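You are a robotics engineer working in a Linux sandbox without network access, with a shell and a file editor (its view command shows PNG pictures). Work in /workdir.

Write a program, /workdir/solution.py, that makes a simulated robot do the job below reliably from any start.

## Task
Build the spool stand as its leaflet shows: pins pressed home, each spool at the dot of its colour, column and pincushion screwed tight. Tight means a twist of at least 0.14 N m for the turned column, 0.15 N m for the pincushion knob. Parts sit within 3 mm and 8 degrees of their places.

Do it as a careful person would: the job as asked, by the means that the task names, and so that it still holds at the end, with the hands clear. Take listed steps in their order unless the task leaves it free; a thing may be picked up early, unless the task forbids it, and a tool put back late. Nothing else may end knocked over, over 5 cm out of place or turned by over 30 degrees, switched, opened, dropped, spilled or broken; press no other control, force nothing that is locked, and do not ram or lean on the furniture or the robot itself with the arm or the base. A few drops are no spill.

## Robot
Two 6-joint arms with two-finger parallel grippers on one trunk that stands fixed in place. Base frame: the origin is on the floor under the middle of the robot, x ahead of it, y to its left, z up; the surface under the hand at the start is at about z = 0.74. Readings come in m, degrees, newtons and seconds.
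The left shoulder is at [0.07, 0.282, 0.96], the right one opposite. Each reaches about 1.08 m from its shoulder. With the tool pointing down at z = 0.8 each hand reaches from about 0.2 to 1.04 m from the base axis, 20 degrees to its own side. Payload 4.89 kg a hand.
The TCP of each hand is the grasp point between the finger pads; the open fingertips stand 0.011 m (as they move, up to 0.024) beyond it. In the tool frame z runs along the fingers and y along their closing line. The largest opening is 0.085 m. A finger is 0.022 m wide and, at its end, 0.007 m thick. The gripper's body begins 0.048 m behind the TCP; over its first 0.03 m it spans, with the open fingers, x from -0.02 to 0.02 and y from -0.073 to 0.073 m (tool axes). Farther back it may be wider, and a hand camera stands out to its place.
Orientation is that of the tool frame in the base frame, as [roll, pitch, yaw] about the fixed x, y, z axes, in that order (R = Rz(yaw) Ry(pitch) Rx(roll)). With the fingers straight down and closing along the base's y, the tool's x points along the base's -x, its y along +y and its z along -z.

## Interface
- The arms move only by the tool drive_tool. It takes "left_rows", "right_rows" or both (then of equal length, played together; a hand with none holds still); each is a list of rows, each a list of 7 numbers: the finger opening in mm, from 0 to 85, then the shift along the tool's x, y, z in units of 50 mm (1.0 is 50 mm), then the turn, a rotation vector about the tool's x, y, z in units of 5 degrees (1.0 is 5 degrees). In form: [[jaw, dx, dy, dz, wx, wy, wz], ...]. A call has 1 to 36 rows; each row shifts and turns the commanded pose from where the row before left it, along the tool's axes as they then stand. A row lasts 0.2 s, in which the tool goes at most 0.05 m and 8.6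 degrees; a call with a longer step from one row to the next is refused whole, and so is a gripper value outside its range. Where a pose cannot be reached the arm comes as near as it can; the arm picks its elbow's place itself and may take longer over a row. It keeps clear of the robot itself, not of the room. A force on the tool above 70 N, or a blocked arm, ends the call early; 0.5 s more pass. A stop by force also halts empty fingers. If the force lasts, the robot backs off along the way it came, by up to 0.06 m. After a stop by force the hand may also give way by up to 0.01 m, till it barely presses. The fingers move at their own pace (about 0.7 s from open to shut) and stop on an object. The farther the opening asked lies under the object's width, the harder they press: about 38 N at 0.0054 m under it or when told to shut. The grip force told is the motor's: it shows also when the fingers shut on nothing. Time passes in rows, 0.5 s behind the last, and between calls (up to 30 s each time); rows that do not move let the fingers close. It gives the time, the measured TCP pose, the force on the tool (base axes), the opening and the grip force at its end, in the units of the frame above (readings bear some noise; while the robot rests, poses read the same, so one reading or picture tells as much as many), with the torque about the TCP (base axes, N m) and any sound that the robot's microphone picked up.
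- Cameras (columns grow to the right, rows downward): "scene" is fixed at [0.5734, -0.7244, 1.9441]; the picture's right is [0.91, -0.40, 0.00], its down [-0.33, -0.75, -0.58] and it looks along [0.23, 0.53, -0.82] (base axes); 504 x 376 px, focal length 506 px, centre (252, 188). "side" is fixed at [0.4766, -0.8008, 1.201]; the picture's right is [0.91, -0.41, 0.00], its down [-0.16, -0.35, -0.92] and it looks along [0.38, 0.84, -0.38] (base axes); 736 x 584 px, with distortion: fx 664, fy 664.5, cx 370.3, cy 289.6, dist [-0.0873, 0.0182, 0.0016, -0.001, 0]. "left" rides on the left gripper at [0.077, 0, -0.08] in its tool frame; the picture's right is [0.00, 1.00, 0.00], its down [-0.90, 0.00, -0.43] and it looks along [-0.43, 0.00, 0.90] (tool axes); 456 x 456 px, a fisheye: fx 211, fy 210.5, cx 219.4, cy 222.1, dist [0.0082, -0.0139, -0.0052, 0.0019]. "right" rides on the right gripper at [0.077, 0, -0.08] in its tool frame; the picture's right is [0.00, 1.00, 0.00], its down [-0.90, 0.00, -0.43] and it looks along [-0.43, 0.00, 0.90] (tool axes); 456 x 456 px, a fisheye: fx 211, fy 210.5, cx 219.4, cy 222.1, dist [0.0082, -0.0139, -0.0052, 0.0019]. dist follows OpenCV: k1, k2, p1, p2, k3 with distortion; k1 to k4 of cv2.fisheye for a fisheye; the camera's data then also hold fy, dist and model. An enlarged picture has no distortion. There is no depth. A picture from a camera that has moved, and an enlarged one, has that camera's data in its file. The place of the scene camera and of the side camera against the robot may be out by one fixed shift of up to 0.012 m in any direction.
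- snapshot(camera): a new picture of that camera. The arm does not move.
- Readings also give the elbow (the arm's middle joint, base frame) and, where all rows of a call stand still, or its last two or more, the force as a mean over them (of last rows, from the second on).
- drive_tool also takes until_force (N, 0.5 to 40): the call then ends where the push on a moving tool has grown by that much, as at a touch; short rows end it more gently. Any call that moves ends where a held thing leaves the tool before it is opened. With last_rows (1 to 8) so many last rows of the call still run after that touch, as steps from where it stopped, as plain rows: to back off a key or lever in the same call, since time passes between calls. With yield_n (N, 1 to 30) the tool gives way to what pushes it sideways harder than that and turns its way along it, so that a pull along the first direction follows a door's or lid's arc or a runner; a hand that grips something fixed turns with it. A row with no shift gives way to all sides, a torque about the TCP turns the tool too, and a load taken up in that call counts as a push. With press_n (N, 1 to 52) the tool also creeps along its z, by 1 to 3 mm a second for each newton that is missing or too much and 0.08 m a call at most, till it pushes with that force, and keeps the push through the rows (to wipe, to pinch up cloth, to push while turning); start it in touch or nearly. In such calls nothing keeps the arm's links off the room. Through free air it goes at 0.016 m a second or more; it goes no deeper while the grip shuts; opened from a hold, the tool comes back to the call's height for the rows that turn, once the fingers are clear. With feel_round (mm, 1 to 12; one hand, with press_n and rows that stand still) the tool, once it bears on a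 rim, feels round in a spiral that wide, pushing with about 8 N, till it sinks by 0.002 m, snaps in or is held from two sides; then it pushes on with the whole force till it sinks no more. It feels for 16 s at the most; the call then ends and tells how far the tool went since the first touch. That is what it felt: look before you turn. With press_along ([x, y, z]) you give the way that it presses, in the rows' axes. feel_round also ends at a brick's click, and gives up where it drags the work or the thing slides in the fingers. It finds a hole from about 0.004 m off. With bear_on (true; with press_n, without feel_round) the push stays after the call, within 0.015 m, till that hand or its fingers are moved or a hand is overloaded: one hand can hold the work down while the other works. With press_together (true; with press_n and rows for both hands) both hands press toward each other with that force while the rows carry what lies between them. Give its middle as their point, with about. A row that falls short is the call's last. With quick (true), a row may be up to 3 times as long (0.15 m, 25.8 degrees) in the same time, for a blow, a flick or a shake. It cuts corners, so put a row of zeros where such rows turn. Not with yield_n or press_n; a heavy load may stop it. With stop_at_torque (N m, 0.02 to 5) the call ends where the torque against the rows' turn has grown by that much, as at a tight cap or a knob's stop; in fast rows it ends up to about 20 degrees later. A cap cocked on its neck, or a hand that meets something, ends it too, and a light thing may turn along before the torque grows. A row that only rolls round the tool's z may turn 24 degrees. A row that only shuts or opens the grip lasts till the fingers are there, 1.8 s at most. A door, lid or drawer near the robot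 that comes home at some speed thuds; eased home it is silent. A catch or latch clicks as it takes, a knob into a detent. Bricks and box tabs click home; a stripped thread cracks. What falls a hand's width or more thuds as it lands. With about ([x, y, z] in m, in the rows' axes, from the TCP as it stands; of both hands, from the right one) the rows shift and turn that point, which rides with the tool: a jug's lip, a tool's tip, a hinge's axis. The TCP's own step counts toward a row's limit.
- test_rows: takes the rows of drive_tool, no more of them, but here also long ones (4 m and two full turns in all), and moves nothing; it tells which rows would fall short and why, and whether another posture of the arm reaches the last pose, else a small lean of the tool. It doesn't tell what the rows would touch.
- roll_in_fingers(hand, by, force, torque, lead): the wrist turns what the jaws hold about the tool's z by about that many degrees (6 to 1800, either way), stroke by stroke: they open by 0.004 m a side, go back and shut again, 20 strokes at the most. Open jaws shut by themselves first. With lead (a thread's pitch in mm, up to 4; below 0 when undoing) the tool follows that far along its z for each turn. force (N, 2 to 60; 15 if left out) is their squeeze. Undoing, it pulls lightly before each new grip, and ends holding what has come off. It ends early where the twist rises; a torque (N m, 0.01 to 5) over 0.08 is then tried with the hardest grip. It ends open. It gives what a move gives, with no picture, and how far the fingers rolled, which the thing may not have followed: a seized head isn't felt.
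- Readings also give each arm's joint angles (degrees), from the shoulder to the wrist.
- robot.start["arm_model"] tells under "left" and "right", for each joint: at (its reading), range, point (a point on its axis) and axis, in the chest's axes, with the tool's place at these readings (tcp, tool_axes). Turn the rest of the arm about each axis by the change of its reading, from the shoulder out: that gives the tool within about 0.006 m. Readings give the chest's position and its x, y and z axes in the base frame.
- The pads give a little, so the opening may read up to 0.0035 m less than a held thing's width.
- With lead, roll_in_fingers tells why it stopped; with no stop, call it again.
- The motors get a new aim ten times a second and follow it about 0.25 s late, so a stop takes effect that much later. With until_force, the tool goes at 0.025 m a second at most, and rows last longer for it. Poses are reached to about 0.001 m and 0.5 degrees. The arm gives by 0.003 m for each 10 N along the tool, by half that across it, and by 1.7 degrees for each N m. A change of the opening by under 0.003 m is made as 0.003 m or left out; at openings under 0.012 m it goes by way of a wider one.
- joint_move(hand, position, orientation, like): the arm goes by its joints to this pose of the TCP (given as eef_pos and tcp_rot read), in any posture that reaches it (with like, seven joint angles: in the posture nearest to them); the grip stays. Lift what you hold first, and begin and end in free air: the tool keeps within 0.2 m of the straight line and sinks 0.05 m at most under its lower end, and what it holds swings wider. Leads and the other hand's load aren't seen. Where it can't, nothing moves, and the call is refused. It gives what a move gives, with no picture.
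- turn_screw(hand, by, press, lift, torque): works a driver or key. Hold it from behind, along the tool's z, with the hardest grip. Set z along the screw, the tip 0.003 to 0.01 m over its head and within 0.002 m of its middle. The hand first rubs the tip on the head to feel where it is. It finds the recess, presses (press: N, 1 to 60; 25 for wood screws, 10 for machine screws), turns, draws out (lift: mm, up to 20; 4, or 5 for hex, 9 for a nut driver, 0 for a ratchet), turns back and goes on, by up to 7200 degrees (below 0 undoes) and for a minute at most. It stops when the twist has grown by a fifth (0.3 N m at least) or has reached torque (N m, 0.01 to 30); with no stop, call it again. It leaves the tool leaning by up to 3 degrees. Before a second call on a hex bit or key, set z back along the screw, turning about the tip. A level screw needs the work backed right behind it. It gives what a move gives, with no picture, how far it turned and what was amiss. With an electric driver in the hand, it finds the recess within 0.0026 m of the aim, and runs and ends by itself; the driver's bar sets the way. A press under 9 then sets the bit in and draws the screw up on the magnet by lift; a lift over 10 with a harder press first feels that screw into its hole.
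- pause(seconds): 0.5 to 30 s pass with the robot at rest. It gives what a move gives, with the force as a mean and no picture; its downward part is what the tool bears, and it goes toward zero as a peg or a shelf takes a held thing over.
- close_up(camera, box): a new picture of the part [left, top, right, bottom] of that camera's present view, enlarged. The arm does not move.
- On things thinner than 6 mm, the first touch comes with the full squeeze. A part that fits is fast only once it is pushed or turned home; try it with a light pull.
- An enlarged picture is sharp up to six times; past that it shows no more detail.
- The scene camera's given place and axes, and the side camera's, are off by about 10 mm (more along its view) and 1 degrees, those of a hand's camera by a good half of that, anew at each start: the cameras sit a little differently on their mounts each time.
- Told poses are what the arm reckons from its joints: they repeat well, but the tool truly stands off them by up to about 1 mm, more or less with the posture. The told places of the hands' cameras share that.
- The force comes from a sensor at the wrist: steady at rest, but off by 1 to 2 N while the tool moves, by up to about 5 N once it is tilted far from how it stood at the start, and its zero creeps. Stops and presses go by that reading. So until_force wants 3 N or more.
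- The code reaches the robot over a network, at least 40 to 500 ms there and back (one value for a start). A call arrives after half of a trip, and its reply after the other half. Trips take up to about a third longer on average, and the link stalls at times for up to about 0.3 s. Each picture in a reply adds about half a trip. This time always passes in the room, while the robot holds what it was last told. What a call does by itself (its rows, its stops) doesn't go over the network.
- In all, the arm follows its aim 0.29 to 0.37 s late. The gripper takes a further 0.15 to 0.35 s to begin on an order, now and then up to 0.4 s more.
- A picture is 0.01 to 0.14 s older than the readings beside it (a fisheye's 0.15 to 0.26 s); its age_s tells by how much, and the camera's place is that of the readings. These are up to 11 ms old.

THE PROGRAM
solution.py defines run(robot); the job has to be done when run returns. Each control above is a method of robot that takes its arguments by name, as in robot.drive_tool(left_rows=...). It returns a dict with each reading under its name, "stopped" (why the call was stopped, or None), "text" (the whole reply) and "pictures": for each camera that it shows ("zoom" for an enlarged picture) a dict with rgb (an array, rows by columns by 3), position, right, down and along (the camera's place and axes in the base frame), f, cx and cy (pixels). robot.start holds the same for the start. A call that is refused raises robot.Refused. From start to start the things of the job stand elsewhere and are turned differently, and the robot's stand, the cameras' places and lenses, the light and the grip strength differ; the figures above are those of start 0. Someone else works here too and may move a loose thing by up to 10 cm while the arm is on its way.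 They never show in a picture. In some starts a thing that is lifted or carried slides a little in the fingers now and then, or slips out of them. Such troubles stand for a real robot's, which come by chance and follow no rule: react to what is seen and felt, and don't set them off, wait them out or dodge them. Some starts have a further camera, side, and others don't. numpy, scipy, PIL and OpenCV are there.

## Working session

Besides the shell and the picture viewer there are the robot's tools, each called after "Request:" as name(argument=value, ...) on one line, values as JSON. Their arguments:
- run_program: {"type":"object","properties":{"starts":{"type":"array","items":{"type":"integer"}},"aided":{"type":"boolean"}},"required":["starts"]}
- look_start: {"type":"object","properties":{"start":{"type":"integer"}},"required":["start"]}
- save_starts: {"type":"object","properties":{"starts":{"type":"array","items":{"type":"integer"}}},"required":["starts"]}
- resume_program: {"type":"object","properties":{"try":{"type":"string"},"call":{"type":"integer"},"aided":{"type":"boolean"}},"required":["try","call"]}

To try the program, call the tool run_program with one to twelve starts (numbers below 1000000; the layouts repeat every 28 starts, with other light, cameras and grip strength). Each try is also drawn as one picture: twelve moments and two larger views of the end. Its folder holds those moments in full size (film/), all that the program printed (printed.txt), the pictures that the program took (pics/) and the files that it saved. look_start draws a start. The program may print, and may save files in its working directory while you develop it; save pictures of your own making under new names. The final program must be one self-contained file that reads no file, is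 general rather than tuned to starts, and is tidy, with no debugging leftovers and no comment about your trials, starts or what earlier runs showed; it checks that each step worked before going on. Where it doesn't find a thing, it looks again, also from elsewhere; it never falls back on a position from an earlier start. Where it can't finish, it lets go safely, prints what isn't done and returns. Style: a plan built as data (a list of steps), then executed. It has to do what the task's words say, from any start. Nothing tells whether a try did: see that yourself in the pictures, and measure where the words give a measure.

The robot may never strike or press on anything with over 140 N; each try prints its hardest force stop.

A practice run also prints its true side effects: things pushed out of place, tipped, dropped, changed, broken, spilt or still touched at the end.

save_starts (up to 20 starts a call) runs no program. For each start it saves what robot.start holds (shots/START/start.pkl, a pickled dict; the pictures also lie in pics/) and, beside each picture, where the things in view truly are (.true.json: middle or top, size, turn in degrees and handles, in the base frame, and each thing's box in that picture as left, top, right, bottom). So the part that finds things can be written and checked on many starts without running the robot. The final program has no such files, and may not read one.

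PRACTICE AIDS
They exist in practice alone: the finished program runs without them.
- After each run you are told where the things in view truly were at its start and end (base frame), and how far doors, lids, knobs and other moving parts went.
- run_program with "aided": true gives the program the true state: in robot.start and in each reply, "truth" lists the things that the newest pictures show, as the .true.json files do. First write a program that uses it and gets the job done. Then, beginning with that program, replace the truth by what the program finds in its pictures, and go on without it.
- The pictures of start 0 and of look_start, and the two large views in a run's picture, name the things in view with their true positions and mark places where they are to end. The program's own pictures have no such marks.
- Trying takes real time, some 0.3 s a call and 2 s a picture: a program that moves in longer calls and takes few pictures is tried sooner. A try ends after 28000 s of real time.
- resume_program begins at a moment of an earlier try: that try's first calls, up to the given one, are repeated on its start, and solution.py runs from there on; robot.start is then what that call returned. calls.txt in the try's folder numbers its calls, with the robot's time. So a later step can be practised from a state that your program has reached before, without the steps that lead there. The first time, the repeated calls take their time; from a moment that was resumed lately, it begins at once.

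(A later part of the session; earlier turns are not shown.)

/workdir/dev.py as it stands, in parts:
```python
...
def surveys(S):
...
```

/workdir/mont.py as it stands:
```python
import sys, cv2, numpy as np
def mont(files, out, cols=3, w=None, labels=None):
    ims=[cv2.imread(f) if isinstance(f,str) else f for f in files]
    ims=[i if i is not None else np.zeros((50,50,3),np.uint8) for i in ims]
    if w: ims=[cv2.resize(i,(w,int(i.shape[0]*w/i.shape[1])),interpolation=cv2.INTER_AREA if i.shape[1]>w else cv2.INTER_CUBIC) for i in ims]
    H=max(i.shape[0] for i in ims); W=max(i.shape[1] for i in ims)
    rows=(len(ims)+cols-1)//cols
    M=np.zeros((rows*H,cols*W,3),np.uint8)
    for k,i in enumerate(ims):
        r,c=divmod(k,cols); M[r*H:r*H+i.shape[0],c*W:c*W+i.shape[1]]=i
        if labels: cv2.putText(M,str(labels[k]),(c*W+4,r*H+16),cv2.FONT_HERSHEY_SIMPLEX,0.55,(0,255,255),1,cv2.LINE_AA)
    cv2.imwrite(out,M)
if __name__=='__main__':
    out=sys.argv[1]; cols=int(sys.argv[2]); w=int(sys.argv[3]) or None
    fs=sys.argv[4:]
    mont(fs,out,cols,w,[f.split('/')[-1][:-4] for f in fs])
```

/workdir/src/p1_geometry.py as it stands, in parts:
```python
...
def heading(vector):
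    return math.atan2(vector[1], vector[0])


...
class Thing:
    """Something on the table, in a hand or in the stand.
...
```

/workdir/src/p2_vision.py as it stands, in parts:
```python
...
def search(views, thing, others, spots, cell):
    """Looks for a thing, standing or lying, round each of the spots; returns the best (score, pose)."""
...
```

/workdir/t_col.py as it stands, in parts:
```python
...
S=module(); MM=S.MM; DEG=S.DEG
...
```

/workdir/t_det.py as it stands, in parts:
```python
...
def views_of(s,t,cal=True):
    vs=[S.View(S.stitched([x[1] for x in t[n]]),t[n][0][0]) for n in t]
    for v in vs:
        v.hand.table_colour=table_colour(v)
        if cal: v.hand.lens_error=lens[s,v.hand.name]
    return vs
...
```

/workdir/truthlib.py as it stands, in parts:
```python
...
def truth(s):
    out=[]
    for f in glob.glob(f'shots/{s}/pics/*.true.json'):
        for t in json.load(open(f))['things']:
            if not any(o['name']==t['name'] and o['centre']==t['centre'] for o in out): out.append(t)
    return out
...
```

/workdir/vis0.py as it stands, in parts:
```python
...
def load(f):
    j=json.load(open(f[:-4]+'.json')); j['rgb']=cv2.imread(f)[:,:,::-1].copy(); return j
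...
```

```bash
        if len(group) > 1 and max(self.fit(view, thing, ON_TABLE / 3, 4 * MM) for view in views) > SURE:
            return 1.0, thing.pose
        others, rack = self.others(*group), self.things["rack"]
        if thing.shape is PIN:
            masks = [view.covered([]) for view in views]
            found = [(match(view, mask, PIN, [slot], 3 * MM, PIN.grain)[0], slot)
                     for slot in self.free_slots(thing) for view, mask in zip(views, masks)]
        else:
            found = [settle(view, view.covered(others), thing, thing.pose, 20 * MM, others)
                     for view in views if thing.pose is not None]
        if max((score for score, _ in found), default=0) < SURE:
            cell = 0.1 if thing.shape.extent < 0.05 else 0.15
            spots = grid(np.arange(0.55, 1.26, cell), np.arange(-0.6, 0.61, cell), [0])[:, :2]
            found.append(search(views, thing, others, spots, cell))
        return max(found, key=lambda entry: entry[0])

    def free_slots(self, pin):
        rack = self.things["rack"]
        taken = [other.pose for other in self.others(pin) if other.shape is PIN]
        slots = [rack.pose @ slot for slot in RACK_SLOTS] if rack.pose is not None else []
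        return [slot for slot in slots if all(distance(slot, pose) > 20 * MM for pose in taken)]

    def survey(self, names=THINGS):
        """Finds the loose things anew, from further viewpoints while any is in doubt."""
        scores = {self.things[name]: 0.0 for name in names if self.things[name].host is None}
        for eye, tilt in VIEWPOINTS:
            views = []
            for hand in self.hands:
                hand.opening = hand.opening if hand.load else WIDEST
                self.fly(hand, hand.camera_at(np.array(eye) * [1, hand.side, 1], hand_axes(math.pi, tilt)))
                views.append(hand.panorama())
                if hand.table_colour is None:
                    hand.table_colour = views[-1].median(grid(np.arange(0.58, 1, 0.015), np.arange(-0.4, 0.4, 0.025), [TABLE]))
            doubtful = [thing for thing, score in scores.items() if score < SURE]
            for thing in doubtful:
                if thing.shape is PIN:
                    thing.put(None)
            for thing in doubtful:
                score, pose = self.recognise(views, thing)
                if score > max(LIKELY, scores[thing]) or thing.shape is PIN and score > LIKELY:
                    scores[thing] = score
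                    thing.put(pose)
            if min(scores.values()) >= SURE:
                break
        for thing, score in scores.items():
            if score < LIKELY:
                thing.put(None)

    def calibration_poses(self, hand, count=6):
        """Poses from which a hand's camera faces the base in ways as different as the arm allows."""
        target, cloud, options = self.things["base"].middle, self.cloud(), []
        for lean, side, azimuth in itertools.product((0, 20, 40), (-25, 0, 25), range(0, 360, 20)):
            axes = turn(x=side * DEG, y=-lean * DEG) @ hand_axes(azimuth * DEG, 0)
            sight = (axes @ hand.mount)[:3, 2]
            tool = hand.camera_at(target - 0.27 * sight, axes)
            joints = joints_for(hand.side, tool, spare=15 * MM)
            if joints is not None and sight[2] < -0.7 and clearance(
                    tool, gripper_boxes(WIDEST), cloud, TABLE + 50 * MM, arm_at(hand.side, joints)[1]) > 40 * MM:
                options.append((joints[5], tool))
        if len(options) < count:
            raise Trouble(f"the {hand.name} camera cannot get round the base")
        chosen = [min(options, key=lambda option: option[0])]
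        while len(chosen) < count:
            chosen.append(max(options, key=lambda option: min(
                np.linalg.norm(rotation_between(option[1], tool)) for _, tool in chosen)))
        return [tool for _, tool in sorted(chosen, key=lambda option: option[0])]

    def calibrate(self, hand):
        """Finds how a hand's camera sits on its mount, from views of the base's dots."""
        base, sightings = self.things["base"], []
        dots = np.array([solid.place[:3, 3] + UP * solid.z[-1] for solid in BASE.solids[2:]])
        for tool in self.calibration_poses(hand):
            self.fly(hand, tool)
            view = hand.look(base.middle, 0.115)
            score, pose = settle(view, view.covered([]), base, base.pose, 25 * MM, [])
            motion, share = refine(view, bodies_of(BASE.solids, pose), [], pose, np.array([6 * MM] * 3 + [2 * DEG] * 3))
            if min(score, share) > SURE:
                sightings.append((view, motion @ pose))
        if len(sightings) < 4:
            raise Trouble(f"the {hand.name} camera did not see the base well")
        spread = np.array([6 * MM] * 3 + [0.6 * DEG] * 3 + [1 * MM, 30 * MM, 30 * MM, 20 * DEG])

        def unpack(values):
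            error = values * spread
            return (shift(*error[:3]) @ turn(*error[3:6]), error[6],
                    shift(*base.pose[:2, 3] + error[7:9], TABLE) @ turn(z=heading(sightings[0][1][:, 0]) + error[9]))

        def misses(values):
            lens, height, pose = unpack(values)
            return np.concatenate([values] + [
                (view.project(carry(pose, dots), raised(view.told, height) @ lens)
                 - view.project(carry(seen, dots))).ravel() for view, seen in sightings])

        lens, height, pose = unpack(least_squares(misses, np.zeros(len(spread)), loss="soft_l1", f_scale=1.5).x)
        hand.pose, hand.aim = (raised(tool, height - hand.height_error) for tool in (hand.pose, hand.aim))
        hand.lens_error, hand.height_error = lens, height
        base.put(pose)
E
cat > src/p5_job.py <<'E'


# ---------------------------------------------------------------- the plan

@dataclass
class Step:
    """A part is to be joined to a host at a seat; lead_in is how far above the seat they first meet."""
    part: str
    joint: str
    host: str = None
    seat: np.ndarray = None
    lead_in: float = 0.0


PLAN = [
    Step("base", "slide"),
    Step("column", "screw", "base", around(0, 0, 24), 13 * MM),
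    *[Step(f"pin {number}", "press", "base", around(53.9, degrees, 10), 14 * MM)
      for number, degrees in enumerate(DOT_DEGREES.values(), 1)],
    *[Step(f"{colour} spool", "rest", "base", around(53.9, degrees, 24), 56 * MM)
      for colour, degrees in DOT_DEGREES.items()],
    Step("deck", "rest", "base", around(0, 0, 140), 35.5 * MM),
    Step("knob", "screw", "base", around(0, 0, 165.8), 10 * MM),
    Step("bobbin 1", "rest", "deck", around(43, 120, 7.8), 15 * MM),
    Step("bobbin 2", "rest", "deck", around(43, 240, 7.8), 15 * MM),
    Step("thimble", "rest", "deck", around(43, 0, 7.8), 16 * MM)]


# ---------------------------------------------------------------- choosing grasps

# Where a standing part is held (mm): its width there, the height, and how much lower the fingers may reach.
GRIPS = {BASE: (7.9, 33, 5.5), COLUMN: (31.2, 112.5, 13.7), PIN: (5.9, 62, 10), DECK: (30, 19, 6.5),
         KNOB: (47.7, 12, 5.5), BOBBIN: (20.6, 6.5, 4.7), THIMBLE: (18.2, 10, 7),
         **{shape: (31.9, 44, 14) for shape in SPOOLS.values()}}
TWO_ENDED = (PIN, BOBBIN, *SPOOLS.values())
STEEPEST = {"screw": 0, "press": 30, "slide": 30, "rest": 60}
SPINS = range(0, 360, 15)
HOVER = 70 * MM


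@dataclass
class Move:
    """A hand takes a thing that rests in a pose, and brings it to a step's seat.

    grasp is the tool's pose in the thing's frame, and pinch the point between the pads in the tool's.
    """
    hand: Hand
    thing: Thing
    pose: np.ndarray
    grasp: np.ndarray
    pinch: np.ndarray
    width: float
    step: Step


def opening_for(shape):
    return max(GRIPS[shape][0] + 14, 24) * MM


def tipped(pose):
    """By how many degrees a thing's axis leans from upright."""
    return math.degrees(math.acos(np.clip(pose[2, 2], -1, 1)))


def tilt_for(slant, pose):
    """The tool's tilt in the room (degrees) when it holds a thing at a slant to the thing's axis."""
    return slant - math.copysign(round(tipped(pose)), slant)


def spins_for(slant, pose):
    return SPINS if abs(pose[2, 2]) > 0.9 else [0 if slant > 0 else 180]


def grasps(shape, pose):
    """The ways to hold a thing that rests in this pose: (slant, width, grasp, pinch)."""
    width, height, depth = np.array(GRIPS[shape]) * MM
    if tipped(pose) > 25:
        body, height = shape.solids[0], shape.middle[2]
        width = 2 * np.interp(height + np.linspace(-1, 1, 23) * PAD_HALF_WIDTH, body.z, body.r).max()
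        depth = min(carry(pose, shape.middle)[2] - carry(pose, shape.cloud)[:, 2].min(), height, 16 * MM) - 1.5 * MM
    for slant in range(-180, 181, 15):
        tilt = tilt_for(slant, pose) * DEG
        if abs(tilt) < 61 * DEG:
            bite = (depth - PAD_HALF_WIDTH * abs(math.sin(tilt)) + 7.5 * MM * math.sin(tilt) ** 2) / math.cos(tilt)
            pinch = np.array([-7.5 * MM * math.sin(tilt), 0, fingertip(width) - bite])
            if bite > 1.2 * MM:
                yield slant, width, shift(z=height) @ hand_axes(0, slant * DEG) @ shift(*-pinch), pinch


def awkwardness(hand, tool, boxes, cloud, floor, rise):
    """How ill a pose and the way straight up from it suit a hand; infinite where they don't."""
    lowest = carry(tool, box_corners(boxes))[:, 2].reshape(-1, 8).min(axis=1) - floor
    postures = [joints_for(hand.side, raised(tool, height)) for height in (0, rise / 5, rise / 2, rise)]
    if lowest.min() < 1 * MM or lowest[8:].min() < 8 * MM or any(joints is None for joints in postures):
        return math.inf
    room = 14 * MM
    for joints in postures:
        pose, links = arm_at(hand.side, joints)
        room = min(room, clearance(pose, boxes, cloud, 0.0, links))
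        if room < 4 * MM:
            return math.inf
    stretch = max(0.0, 35 * DEG - (postures[-1][2] - postures[-1][1])) / (15 * DEG)
    return (14 * MM - room) / (2.5 * MM) + abs(postures[0][5]) / (120 * DEG) + stretch


def plan_move(bench, thing, steps):
    """The best way to take a thing and bring it to the first of the steps that can be reached, or None."""
    shape, cloud = thing.shape, bench.cloud(*bench.with_riders(thing))
    boxes = gripper_boxes(opening_for(shape))

    def costs(hand, pose, grasp, spins, rise):
        floor = carry(pose, shape.cloud)[:, 2].min()
        above = cloud[cloud[:, 2] > floor + 1 * MM]
        found = {spin: awkwardness(hand, pose @ turn(z=spin * DEG) @ grasp, boxes, above, floor, rise) for spin in spins}
        return {spin: cost for spin, cost in found.items() if cost < math.inf}

    takes = []
    if isinstance(thing.host, Hand):
        grasp = inverse(thing.seat)
        takes.append((thing.host, None, 0, thing.host.gap, grasp, None, {0: 0.0}))
    else:
        flipped = thing.pose @ shift(z=shape.height) @ turn(x=math.pi)
        for pose in [thing.pose] + [flipped] * (shape in TWO_ENDED and tipped(thing.pose) > 25):
            for slant, width, grasp, pinch in grasps(shape, pose):
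                spins = [spin for spin in spins_for(slant, pose)
                         if clearance(turn(z=spin * DEG) @ grasp, boxes, shape.cloud, -1.0) > 2.5 * MM]
                takes += [(hand, pose, slant, width, grasp, pinch, costs(hand, pose, grasp, spins, HOVER))
                          for hand in bench.hands]
    for step in steps:
        target, moves = seat_of(bench, step), []
        for hand, pose, slant, width, grasp, pinch, taking in takes:
            if not taking or abs(tilt_for(slant, target)) > STEEPEST[step.joint]:
                continue
            keyed = shape.keyed and (step.host or step.joint == "slide")
            leaving = costs(hand, target, grasp, taking if keyed else spins_for(slant, target), step.lead_in + HOVER)
            for last in leaving:
                first = last if keyed else min(taking, key=taking.get)
                tilts = abs(tilt_for(slant, target)) + (0 if pose is None else abs(tilt_for(slant, pose)))
                moves.append((taking[first] + leaving[last] + tilts / 20 + hand.parked,
                              Move(hand, thing, pose, turn(z=first * DEG) @ grasp, pinch, width,
                                   replace(step, seat=step.seat @ turn(z=(last - first) * DEG)))))
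        if moves:
            return min(moves, key=lambda entry: entry[0])[1]
    return None


def seat_of(bench, step):
    return step.seat if step.host is None else bench.things[step.host].pose @ step.seat


def from_segment(points, start, end):
    """How far points lie from a straight way, as seen from above."""
    offsets, way = points[:, :2] - start[:2], (end - start)[:2]
    return np.linalg.norm(offsets - np.clip(offsets @ way / (way @ way + 1e-9), 0, 1)[:, None] * way, axis=1)


def within_both_reaches(point, margin):
    return all(np.linalg.norm((point - shoulder(side))[:2]) < 0.92 - margin for side in (1, -1))


def resting_places(bench, thing, lane=None):
    """Steps that set a thing down in the open near the robot: standing, or else lying with its top end forward."""
    if thing.shape is PIN:
        return [Step(thing.name, "rest", "rack", inverse(bench.things["rack"].pose) @ slot, 20 * MM)
                for slot in bench.free_slots(thing)]
    taken, steps = cKDTree(bench.cloud(thing)[:, :2]), []
    for rests in thing.shape.rests[:1 + (tipped(thing.pose) > 25)]:
        options = []
        for spot in grid(np.arange(0.61, 0.86, 0.03), np.arange(-0.39, 0.4, 0.03), [TABLE]):
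            rest = rests[0] if rests is thing.shape.rests[0] else turn(z=heading(shoulder(np.sign(thing.pose[1, 3]) or 1) - spot)) @ rests[0]
            points = carry(shift(*spot) @ rest, thing.shape.cloud[::7])
            room = taken.query(points[:, :2])[0].min()
            if lane:
                room = min(room, from_segment(points, *lane).min() - BASE.radius)
            if room > 22 * MM and np.linalg.norm((spot - thing.middle)[:2]) > 30 * MM and points[:, 0].min() > 0.55:
                options.append((min(room, 70 * MM) - 0.08 * np.linalg.norm(spot - bench.things["base"].middle)
                                - 0.04 * np.linalg.norm(spot - thing.middle), shift(*spot) @ rest))
        chosen = []
        for _, pose in sorted(options, key=lambda option: -option[0]):
            if len(chosen) < 10 and all(distance(pose, other) > 50 * MM for other in chosen):
                chosen.append(pose)
        steps += [Step(thing.name, "rest", None, pose) for pose in chosen]
    return steps


def base_place(bench):
    """Where the base is to stand for both hands to work on it, and the things that are in its way there."""
    base, options = bench.things["base"], []
    start = base.pose[:3, 3]
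    if within_both_reaches(start, 50 * MM):
        return start, []
    clouds = {other: carry(other.pose, other.shape.cloud) for other in bench.others(*bench.with_riders(base))}
    for spot in grid(np.arange(0.64, 0.82, 0.01), np.arange(-0.15, 0.16, 0.01), [TABLE]):
        if within_both_reaches(spot, 65 * MM):
            blockers = [other for other, points in clouds.items() if from_segment(points, start, spot).min()
                        < min(BASE.radius + 14 * MM, from_segment(points, start, start).min() - 1 * MM)]
            if all(other.shape in GRIPS and other.shape is not PIN for other in blockers):
                options.append((len(blockers) + 4 * np.linalg.norm(spot - start), spot, blockers))
    return min(options, key=lambda option: option[0], default=(0, start, []))[1:]


# ---------------------------------------------------------------- doing it

ATTEMPTS = 6
TIGHT = 0.24
JUST_TAKEN = np.array([1.5 * MM, 1 * MM, 0.4 * MM, 1.5 * DEG, 1.5 * DEG, 1.5 * DEG])
CARRIED = np.array([1.5 * MM, 0.3 * MM, 2 * MM, 0.5 * DEG, 3 * DEG, 0.5 * DEG])
ON_SEAT = np.array([0.7 * MM, 0.7 * MM, 2 * MM, 1 * DEG, 1 * DEG, 3 * DEG])


class Builder:
    """Carries out the steps of the plan."""

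    def __init__(self, robot):
        self.bench, self.calibrated = Bench(robot), set()

    def prepare(self):
        """Leaves the hands empty and clear, the cameras calibrated and the things found."""
        bench = self.bench
        for hand in bench.hands:
            self.back_off(hand)
        for hand in bench.hands:
            if hand not in self.calibrated:
                if bench.things["base"].pose is None or not self.calibrated:
                    bench.survey(LANDMARKS)
                self.found("base")
                bench.calibrate(hand)
                self.calibrated.add(hand)
        bench.survey()
        self.empty_hands()

    def back_off(self, hand):
        hand.drive([], rest=3, free=False)
        hand.ease()
        if hand.load and hand.gap < 0.5 * GRIPS[hand.load.shape][0] * MM:
            hand.load.put(None)
            hand.load = None
        if not hand.load and hand.opening < hand.gap + 10 * MM:
            hand.set_opening(max(hand.gap + 14 * MM, 24 * MM))

    def empty_hands(self):
        for hand in self.bench.hands:
            if hand.load:
                self.relocate(hand.load, resting_places(self.bench, hand.load))

    def found(self, name):
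        thing = self.bench.things[name]
        if thing.pose is None:
            raise Trouble(f"the {name} is nowhere to be seen")
        return thing

    def perform(self, step):
        thing = self.found(step.part)
        if step.joint == "slide":
            return self.slide(thing)
        self.found(step.host)
        for _ in range(4):
            if self.relocate(thing, [step] + resting_places(self.bench, thing) * (thing.host is None)).host == step.host:
                return self.check(step)
        raise Trouble(f"no grasp brings the {thing.name} to its place")

    def slide(self, base):
        """Draws the base over the table, by its stud, to where both hands reach it."""
        bench = self.bench
        spot, blockers = base_place(bench)
        lane = base.pose[:3, 3], spot
        if np.array_equal(*lane):
            return
        for thing in blockers:
            for _ in range(3):
                if from_segment(carry(thing.pose, thing.shape.cloud), *lane).min() < BASE.radius + 14 * MM:
                    self.relocate(thing, resting_places(bench, thing, lane))
        move = plan_move(bench, base, [Step("base", "slide", None, frame(base.pose[:3, :3], spot))])
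        if move is None:
            raise Trouble("no grasp draws the base nearer")
        hand = move.hand
        self.take(move)
        try:
            hand.go(shift(*(spot - base.pose[:3, 3])[:2]) @ hand.aim, step=8 * MM)
        finally:
            self.release(move, None)
        self.sight(hand, base)
        if not within_both_reaches(base.pose[:3, 3], 50 * MM):
            raise Trouble("the base did not come along")

    def relocate(self, thing, steps):
        """Brings a thing to the first of the steps that can be reached, and returns that step."""
        move = plan_move(self.bench, thing, steps)
        if move is None:
            raise Trouble(f"the {thing.name} cannot be taken and set down")
        step, hand = move.step, move.hand
        host = self.bench.things.get(step.host)
        begun = host is not None and thing.host is host
        if not hand.load:
            self.take(move)
        if not begun:
            self.enter(move)
        try:
            {"rest": self.lower, "press": self.press_home, "screw": self.screw}[step.joint](move)
        finally:
            self.release(move, None if step.host == "rack" else host)
        return step

    def sight(self, hand, thing):
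        """Measures a loose thing that lies under a hand."""
        view = hand.look(thing.middle, 1.15 * thing.shape.extent + 15 * MM)
        score, pose = settle(view, view.covered([]), thing, thing.pose, 14 * MM, self.bench.others(thing))
        if score < LIKELY:
            thing.put(None)
            raise Trouble(f"the {thing.name} is not where it was")
        thing.put(pose, thing.host)

    def sight_load(self, move, spread):
        """Measures how the thing sits in the fingers."""
        hand, thing = move.hand, move.thing
        view = hand.look(thing.middle, 1.1 * thing.shape.extent + 8 * MM)
        pivot = hand.pose @ shift(*move.pinch) if move.pinch is not None else hand.pose
        if self.bench.fit(view, thing, spread, 3 * MM, pivot) <= SURE:
            raise Trouble(f"the {thing.name} does not sit in the fingers as it should")

    def sight_host(self, hand, host):
        view = hand.look(host.middle, 1.15 * host.shape.extent + 10 * MM)
        if self.bench.fit(view, host, ON_TABLE / 2, 4 * MM) <= SURE:
            raise Trouble(f"the {host.name} is not where it was")

    def take(self, move):
        hand, thing = move.hand, move.thing
        thing.put(move.pose, thing.host)
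        hand.opening = opening_for(thing.shape)
        self.bench.fly(hand, raised(thing.pose @ move.grasp, HOVER))
        if thing.host is None:
            self.sight(hand, thing)
        goal = thing.pose @ move.grasp
        if distance(raised(goal, HOVER), hand.aim) > 1.5 * MM:
            hand.go(raised(goal, HOVER - 10 * MM))
        hand.tare()
        if hand.line(goal, step=5 * MM, until_force=5) and distance(hand.pose, goal) > 2.5 * MM:
            hand.go(raised(hand.aim, 30 * MM))
            raise Trouble(f"the fingers touched something beside the {thing.name}")
        hand.set_opening(0.0)
        if not -4.5 * MM < hand.gap - move.width < 3.5 * MM:
            hand.set_opening(opening_for(thing.shape))
            raise Trouble(f"the fingers missed the {thing.name}")
        hand.load = thing
        thing.put(thing.pose, hand)
        if thing.shape is not BASE:
            self.sight_load(move, JUST_TAKEN)

    def tool_for(self, move, height):
        """The tool's pose that holds the thing this high above its seat."""
        return raised(seat_of(self.bench, move.step) @ inverse(move.thing.seat), height)

    def left_to_go(self, move):
        return move.thing.pose[2, 3] - seat_of(self.bench, move.step)[2, 3]

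    def enter(self, move):
        """Carries the thing over its seat and lowers it till it has entered."""
        hand, step = move.hand, move.step
        hand.go(raised(hand.aim, 30 * MM), step=15 * MM)
        self.bench.fly(hand, self.tool_for(move, step.lead_in + 45 * MM))
        for _ in range(3):
            self.sight_load(move, CARRIED)
            if step.host:
                self.sight_host(hand, self.bench.things[step.host])
            hand.go(self.tool_for(move, step.lead_in + 8 * MM), step=15 * MM)
            hand.tare()
            hand.line(self.tool_for(move, -2 * MM), step=3 * MM, until_force=4)
            entered = max(step.lead_in - 4.5 * MM, 4 * MM)
            for options in ({}, {"feel_round": 3}):
                if self.left_to_go(move) > entered:
                    hand.press(8, **options)
            if self.left_to_go(move) <= entered:
                return
            hand.ease()
            hand.go(raised(hand.aim, 45 * MM), step=15 * MM)
        raise Trouble(f"the {move.thing.name} does not go in")

    def lower(self, move):
        hand = move.hand
        for options in ({}, {}, {"feel_round": 2}, {}):
            if self.left_to_go(move) > 1.5 * MM:
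                hand.press(6, rest=6 + math.ceil(self.left_to_go(move) / (3 * MM)), **options)

    def press_home(self, move):
        hand = move.hand
        for force in (16, 20, 24):
            hand.press(force, rest=10)
            if "click" in hand.heard or self.left_to_go(move) < 0.5 * MM:
                return

    def screw(self, move):
        """Turns the thing clockwise, stroke by stroke and bearing down, till it is tight."""
        hand, thing = move.hand, move.thing
        snug, turned = False, 0.0
        hand.press(10)
        while turned < 12 * 2 * math.pi:
            room = joints_for(hand.side, hand.pose, spare=0)[5] + 160 * DEG
            if room < 45 * DEG:
                self.regrip(move)
                continue
            angles = np.arange(1, 3) * 2 * DEG if snug else np.arange(8 * DEG, min(room, 260 * DEG), 8 * DEG)
            axis = shift(*thing.pose[:3, 3])
            poses = [hand.aim] * 2 + [axis @ turn(z=-angle) @ inverse(axis) @ hand.aim for angle in angles]
            turned += angles[-1] if not snug else 30 * DEG
            if snug:
                hand.press(8, poses, rest=4)
                if hand.torque[2] > TIGHT:
                    return
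                snug = hand.torque[2] > 0.05
            else:
                snug = bool(hand.press(10, poses, rest=0, stop_at_torque=0.08))
        raise Trouble(f"the {thing.name} does not get tight")

    def regrip(self, move):
        """Lets go of a thing on its thread, rolls the wrist back and takes hold again."""
        hand, thing = move.hand, move.thing
        hand.ease()
        pose = shift(*thing.pose[:3, 3]) @ turn(z=heading(hand.pose[:, 0]) - heading(move.grasp[:, 0]))
        hand.set_opening(opening_for(thing.shape))
        hand.go(pose @ move.grasp)
        back = 160 * DEG - joints_for(hand.side, hand.aim, spare=0)[5]
        hand.drive([hand.aim @ turn(z=-angle) for angle in np.linspace(0, back, math.ceil(back / (22 * DEG)) + 1)[1:]])
        hand.tare()
        hand.set_opening(0.0)
        thing.put(pose @ turn(z=back), hand)

    def release(self, move, host):
        hand, thing = move.hand, move.thing
        hand.ease()
        pose = thing.pose
        if host is None:
            pose = move.step.seat if move.step.host is None and move.step.joint == "rest" else pose
        thing.put(pose, host)
        hand.load = None
        hand.set_opening(opening_for(thing.shape))
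        hand.go(raised(hand.aim, HOVER), step=15 * MM)

    def check(self, step):
        """Looks whether the part sits on its seat."""
        bench = self.bench
        thing, host, hand = bench.things[step.part], bench.things[step.host], next(h for h in bench.hands if not h.parked)
        self.sight_host(hand, host)
        seat = seat_of(bench, step)
        thing.put(seat if thing.shape.keyed else frame(np.eye(3), seat[:3, 3]), host)
        view = hand.look(thing.middle, 1.1 * thing.shape.extent + 10 * MM)
        if bench.fit(view, thing, ON_SEAT, 5 * MM) <= SURE:
            thing.put(None)
            raise Trouble(f"the {thing.name} is not on its seat")
        off = distance(thing.pose, seat)
        turned = abs(wrapped(heading(thing.pose[:, 0]) - heading(seat[:, 0]))) * thing.shape.keyed
        if off > 2.5 * MM or turned > 5 * DEG:
            raise Trouble(f"the {thing.name} sits {off / MM:.1f} mm and {turned / DEG:.0f} degrees off")
        if not thing.shape.keyed:
            thing.put(seat, host)
        thing.fast = step.joint != "rest"

    def attempt(self, step, fresh):
        for _ in range(ATTEMPTS):
            try:
                if not fresh:
                    self.prepare()
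                self.perform(step)
                return True
            except Trouble as trouble:
                print(f"{step.part}: {trouble}")
                fresh = False
        return False

    def withdraw(self):
        for action in [self.empty_hands] + [lambda hand=hand: self.bench.park(hand) for hand in self.bench.hands]:
            try:
                action()
            except Trouble as trouble:
                print(trouble)


def run(robot):
    builder = Builder(robot)
    for number, step in enumerate(PLAN):
        if not builder.attempt(step, fresh=number > 0):
            print("Not done:", ", ".join(rest.part for rest in PLAN[number:]))
            break
    else:
        print("The spool stand is built.")
    builder.withdraw()
E
python - <<'E'
p=open('/workdir/src/p1_geometry.py').read()
p=p.replace("from scipy.spatial.transform","from scipy.spatial import cKDTree\nfrom scipy.spatial.transform")
open('/workdir/src/p1_geometry.py','w').write(p)
p=open('/workdir/src/p2_vision.py').read()
p=p.replace('''    def unhidden(self, points, bodies):''','''    def median(self, points):
        """The middling colour at these points."""
        return np.median(self.smooth[tuple(self.project(points[self.within(points)]).astype(int).T[::-1])], axis=0)

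    def unhidden(self, points, bodies):''')
open('/workdir/src/p2_vision.py','w').write(p)
E
sed -i "s/def module(parts=.*/def module(parts=('p1_geometry','p2_vision','p3_hand','p4_bench','p5_job')):/" dev.py
cat > t_dry.py <<'E'
from t_col import *
def fake_bench(s):
    st=truthlib.start(s%28); robot=types.SimpleNamespace(start=st); b=S.Builder(robot); bench=b.bench; cnt={}
    for n,sh,P in true_things(s):
        if n in('pin','bobbin'): cnt[n]=cnt.get(n,0)+1; n=f'{n} {cnt[n]}'
        if n in S.SPOOLS: n+=' spool'
        bench.things[n].put(P)
    if s%28 in leaf: bench.things['leaflet'].put(leaf[s%28])
    return b
try: leaf=pickle.load(open('tmp/leaf.pkl','rb'))
except: leaf={}
def dry(s):
    b=fake_bench(s); bench=b.bench; log=[]
    for h in bench.hands:
        def travel(goal,cloud,h=h):
            boxes=S.gripper_boxes(h.opening)
            if h.load:
                p=S.carry(h.load.seat,h.load.shape.cloud); boxes=np.concatenate([boxes,[[p.min(0),p.max(0)]]])
            S.route(h.side,h.aim,goal,boxes,cloud); h.aim=h.pose=goal
        h.travel=travel
    def relocate(thing,steps):
        m=S.plan_move(bench,thing,steps)
        if m is None: raise S.Trouble('no move '+thing.name)
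        h=m.hand; h.opening=S.opening_for(thing.shape); thing.put(m.pose)
        bench.fly(h,S.raised(m.pose@m.grasp,S.HOVER)); h.aim=h.pose=m.pose@m.grasp; thing.put(m.pose,h); h.load=thing
        t0=math.degrees(math.acos(-h.pose[2,2]))*np.sign(h.pose[2,0]+1e-9)
        h.aim=h.pose=S.raised(h.pose,.03)
        bench.fly(h,b.tool_for(m,m.step.lead_in+.045)); h.aim=h.pose=b.tool_for(m,0)
        t1=math.degrees(math.acos(min(1,-h.pose[2,2])))*np.sign(h.pose[2,0]+1e-9)
        thing.put(thing.pose,bench.things.get(m.step.host)); h.load=None; h.aim=h.pose=S.raised(h.pose,S.HOVER)
        log.append(f"{thing.name[:3]}{h.name[0].upper()}"+(f"{t0:.0f}/{t1:.0f}" if abs(t0)+abs(t1)>1 else '')+('' if m.step.host else f"->({thing.middle[0]:.2f},{thing.middle[1]:.2f}{'' if thing.pose[2,2]>.9 else ' lying'})"))
        return m.step
    b.relocate=relocate; b.check=lambda step:None
    def take(m): m.hand.load=m.thing; m.hand.aim=m.hand.pose=m.pose@m.grasp; m.thing.put(m.pose,m.hand); log.append(f'slide{m.hand.name[0].upper()}{math.degrees(math.acos(min(1,-m.hand.pose[2,2]))):.0f}({m.step.seat[0,3]:.2f},{m.step.seat[1,3]:.2f})')
    def go(h):
        def f(goal,**k): h.aim=h.pose=goal
        return f
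    b.take=take; b.sight=lambda *a:None
    for h in bench.hands: h.go=go(h); h.ease=lambda:None; h.set_opening=lambda o:None; h.force=np.zeros(3)
    t=time.time()
    try:
        for h in bench.hands:
            for tool in bench.calibration_poses(h): bench.fly(h,tool)
        for step in S.PLAN: b.perform(step)
    except S.Trouble as e: log.append('TROUBLE '+str(e))
    print(s,f'{time.time()-t:.0f}s',' '.join(log),flush=True)
if __name__=='__main__':
    for s in [int(a) for a in sys.argv[1:]] or range(28): dry(s)
E
cat > t_leaf2.py <<'E'
from t_det import *
leaf={}
for s,t in surveys(S):
    vs=views_of(s,t); th=S.Thing('leaflet',S.LEAFLET)
    sc,P=S.search(vs,th,[],[(x,y) for x in np.arange(0.55,1.26,.15) for y in np.arange(-0.6,0.61,.15)],.15); leaf[s%28]=P
    R=[P for n,_,P in true_things(s) if n=='rack'][0]
    print(s,round(sc,2),P[:2,3],[round(max(S.match(v,v.covered([]),S.PIN,[R@S.shift(0,y,.006)],.003,S.PIN.grain)[0] for v in vs),2) for y in np.arange(-.08,.081,.02)])
pickle.dump(leaf,open('tmp/leaf.pkl','wb'))
E
time python t_leaf2.py; time python t_dry.py 0 1 23 20
```

```text
1 0.7 [ 1.0942 -0.2286] [0.48, 0.02, 0.48, 0.02, 0.47, 0.02, 0.42, 0.01, 0.47]
100 0.67 [ 1.0294 -0.1221] [0.45, 0.01, 0.47, 0.32, 0.49, 0.4, 0.47, 0.46, 0.48]
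101 0.69 [ 1.0288 -0.1143] [0.53, 0.54, 0.54, 0.51, 0.5, 0.54, 0.52, 0.55, 0.47]
102 0.72 [ 1.0453 -0.1414] [0.45, 0.01, 0.45, 0.25, 0.47, 0.27, 0.48, 0.25, 0.46]
103 0.66 [ 1.0488 -0.0026] [0.48, 0.01, 0.5, 0.01, 0.46, 0.01, 0.47, 0.01, 0.49]
104 0.72 [ 1.0554 -0.015 ] [0.45, 0.01, 0.48, 0.01, 0.46, 0.15, 0.52, 0.17, 0.49]
105 0.65 [ 1.0196 -0.163 ] [0.47, 0.01, 0.44, 0.01, 0.47, 0.01, 0.44, 0.46, 0.47]
106 0.69 [ 1.1267 -0.0974] [0.45, 0.01, 0.48, 0.01, 0.5, 0.02, 0.49, 0.02, 0.49]
107 0.64 [ 1.1797 -0.0591] [0.46, 0.01, 0.47, 0.01, 0.47, 0.01, 0.46, 0.01, 0.5]
108 0.68 [ 1.0016 -0.1249] [0.48, 0.26, 0.49, 0.2, 0.49, 0.2, 0.5, 0.14, 0.47]
109 0.67 [ 1.0754 -0.2178] [0.38, 0.48, 0.45, 0.46, 0.49, 0.47, 0.44, 0.46, 0.48]
110 0.66 [ 1.0236 -0.0724] [0.58, 0.57, 0.63, 0.61, 0.65, 0.61, 0.64, 0.58, 0.5]
111 0.72 [ 1.055  -0.1806] [0.45, 0.02, 0.45, 0.01, 0.49, 0.01, 0.5, 0.01, 0.49]
0 25s knoR->(0.70,-0.09) slideL0(0.75,0.08) colL30/-60->(0.64,0.21) colL pinL pinL pinL pinL-15/-15 pinL-15/-15 redR-15/-15 yelL greR->(0.85,-0.06) greL-15/-15 bluR-30/-30 pinR-15/-15 decL-15/-15 knoL bobR->(0.85,-0.06) bobL60/60 bobR-15/-15 thiR-15/-15
1 2s slideR0(0.78,-0.04) TROUBLE no move column
23 5s yelL->(0.76,0.18) slideL0(0.80,0.00) TROUBLE no move column
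20 26s slideL0(0.69,0.15) colL pinL pinL pinL pinL-15/-15 pinL-15/-15 redL-15/-15 yelL-15/-15 greL-15/-15 bluL-15/-15 pinR-15/-15 decL-15/-15 knoL bobL30/30 bobL-15/-15 thiR-15/-15
real	3m33.871s
user	4m38.997s
sys	0m13.617s

real	0m58.316s
user	0m58.094s
sys	0m0.384s
```

```bash
cd /workdir; cat > t_colhead.py <<'E'
from t_det import *
# heading of the column in all 28 layouts from the fixed cameras' true boxes and the surveys
out={}
for s,t in surveys(S):
    vs=views_of(s,t); th=S.Thing('column',S.COLUMN); c=[x for x in truthlib.truth(s%28) if 'column' in x['name']][0]
    sc,P=S.search(vs,th,[],[c['centre'][:2]],.05); out[s%28]=P
    print(s%28,round(sc,2),c['centre'],c['yaw'],'heading of top',round(math.degrees(S.heading(P[:,2]))),round(P[2,2],1),flush=True)
pickle.dump(out,open('tmp/col.pkl','wb'))
E
python t_colhead.py; python - <<'E'
import sys; sys.path.insert(0,'/workdir')
import os; os.chdir('/workdir')
import json,cv2,glob,numpy as np
from mont import mont
ims=[];lab=[]
for s in range(16):
    t=[x for x in json.load(open(f'shots/{s}/pics/000_scene.true.json'))['things'] if 'column' in x['name']][0]
    im=cv2.imread(f'shots/{s}/pics/000_scene.png'); cam=json.load(open(f'shots/{s}/pics/000_scene.json'))
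    c=np.array(t['centre']); g=np.stack(np.meshgrid(np.linspace(-.12,.12,200),np.linspace(.12,-.12,200)),-1)
    P=np.dstack([c[0]+g[...,0],c[1]+g[...,1],np.full((200,200),.756)])-cam['position']
    u=P@cam['right']/(P@cam['along'])*cam['f']+cam['cx']; v=P@cam['down']/(P@cam['along'])*cam['f']+cam['cy']
    ims.append(cv2.remap(im,u.astype('f'),v.astype('f'),cv2.INTER_CUBIC)); lab.append(f"{s} yaw {t['yaw']:.0f}")
mont(ims,'tmp/a.png',8,None,lab)
E
```

```text
1 0.76 [1.026, 0.037, 0.756] 82.0 heading of top 101 0.0
16 0.68 [0.889, 0.199, 0.756] 170.0 heading of top -174 0.0
17 0.66 [1.024, 0.223, 0.756] 18.0 heading of top 6 0.0
18 0.62 [0.959, 0.204, 0.756] 16.0 heading of top 180 0.0
19 0.6 [0.927, 0.194, 0.756] -67.0 heading of top 132 0.0
20 0.61 [0.869, 0.306, 0.816] 176.0 heading of top 0 1.0
21 0.72 [0.848, 0.165, 0.756] 0.0 heading of top -13 0.0
22 0.76 [1.025, 0.176, 0.756] -50.0 heading of top -61 0.0
23 0.77 [1.091, 0.157, 0.756] -37.0 heading of top -53 0.0
24 0.72 [0.918, 0.172, 0.756] 121.0 heading of top 114 0.0
25 0.76 [0.975, 0.183, 0.756] 3.0 heading of top -17 0.0
26 0.7 [0.859, 0.199, 0.756] -132.0 heading of top -132 0.0
27 0.68 [0.928, 0.156, 0.756] -32.0 heading of top -46 0.0
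```

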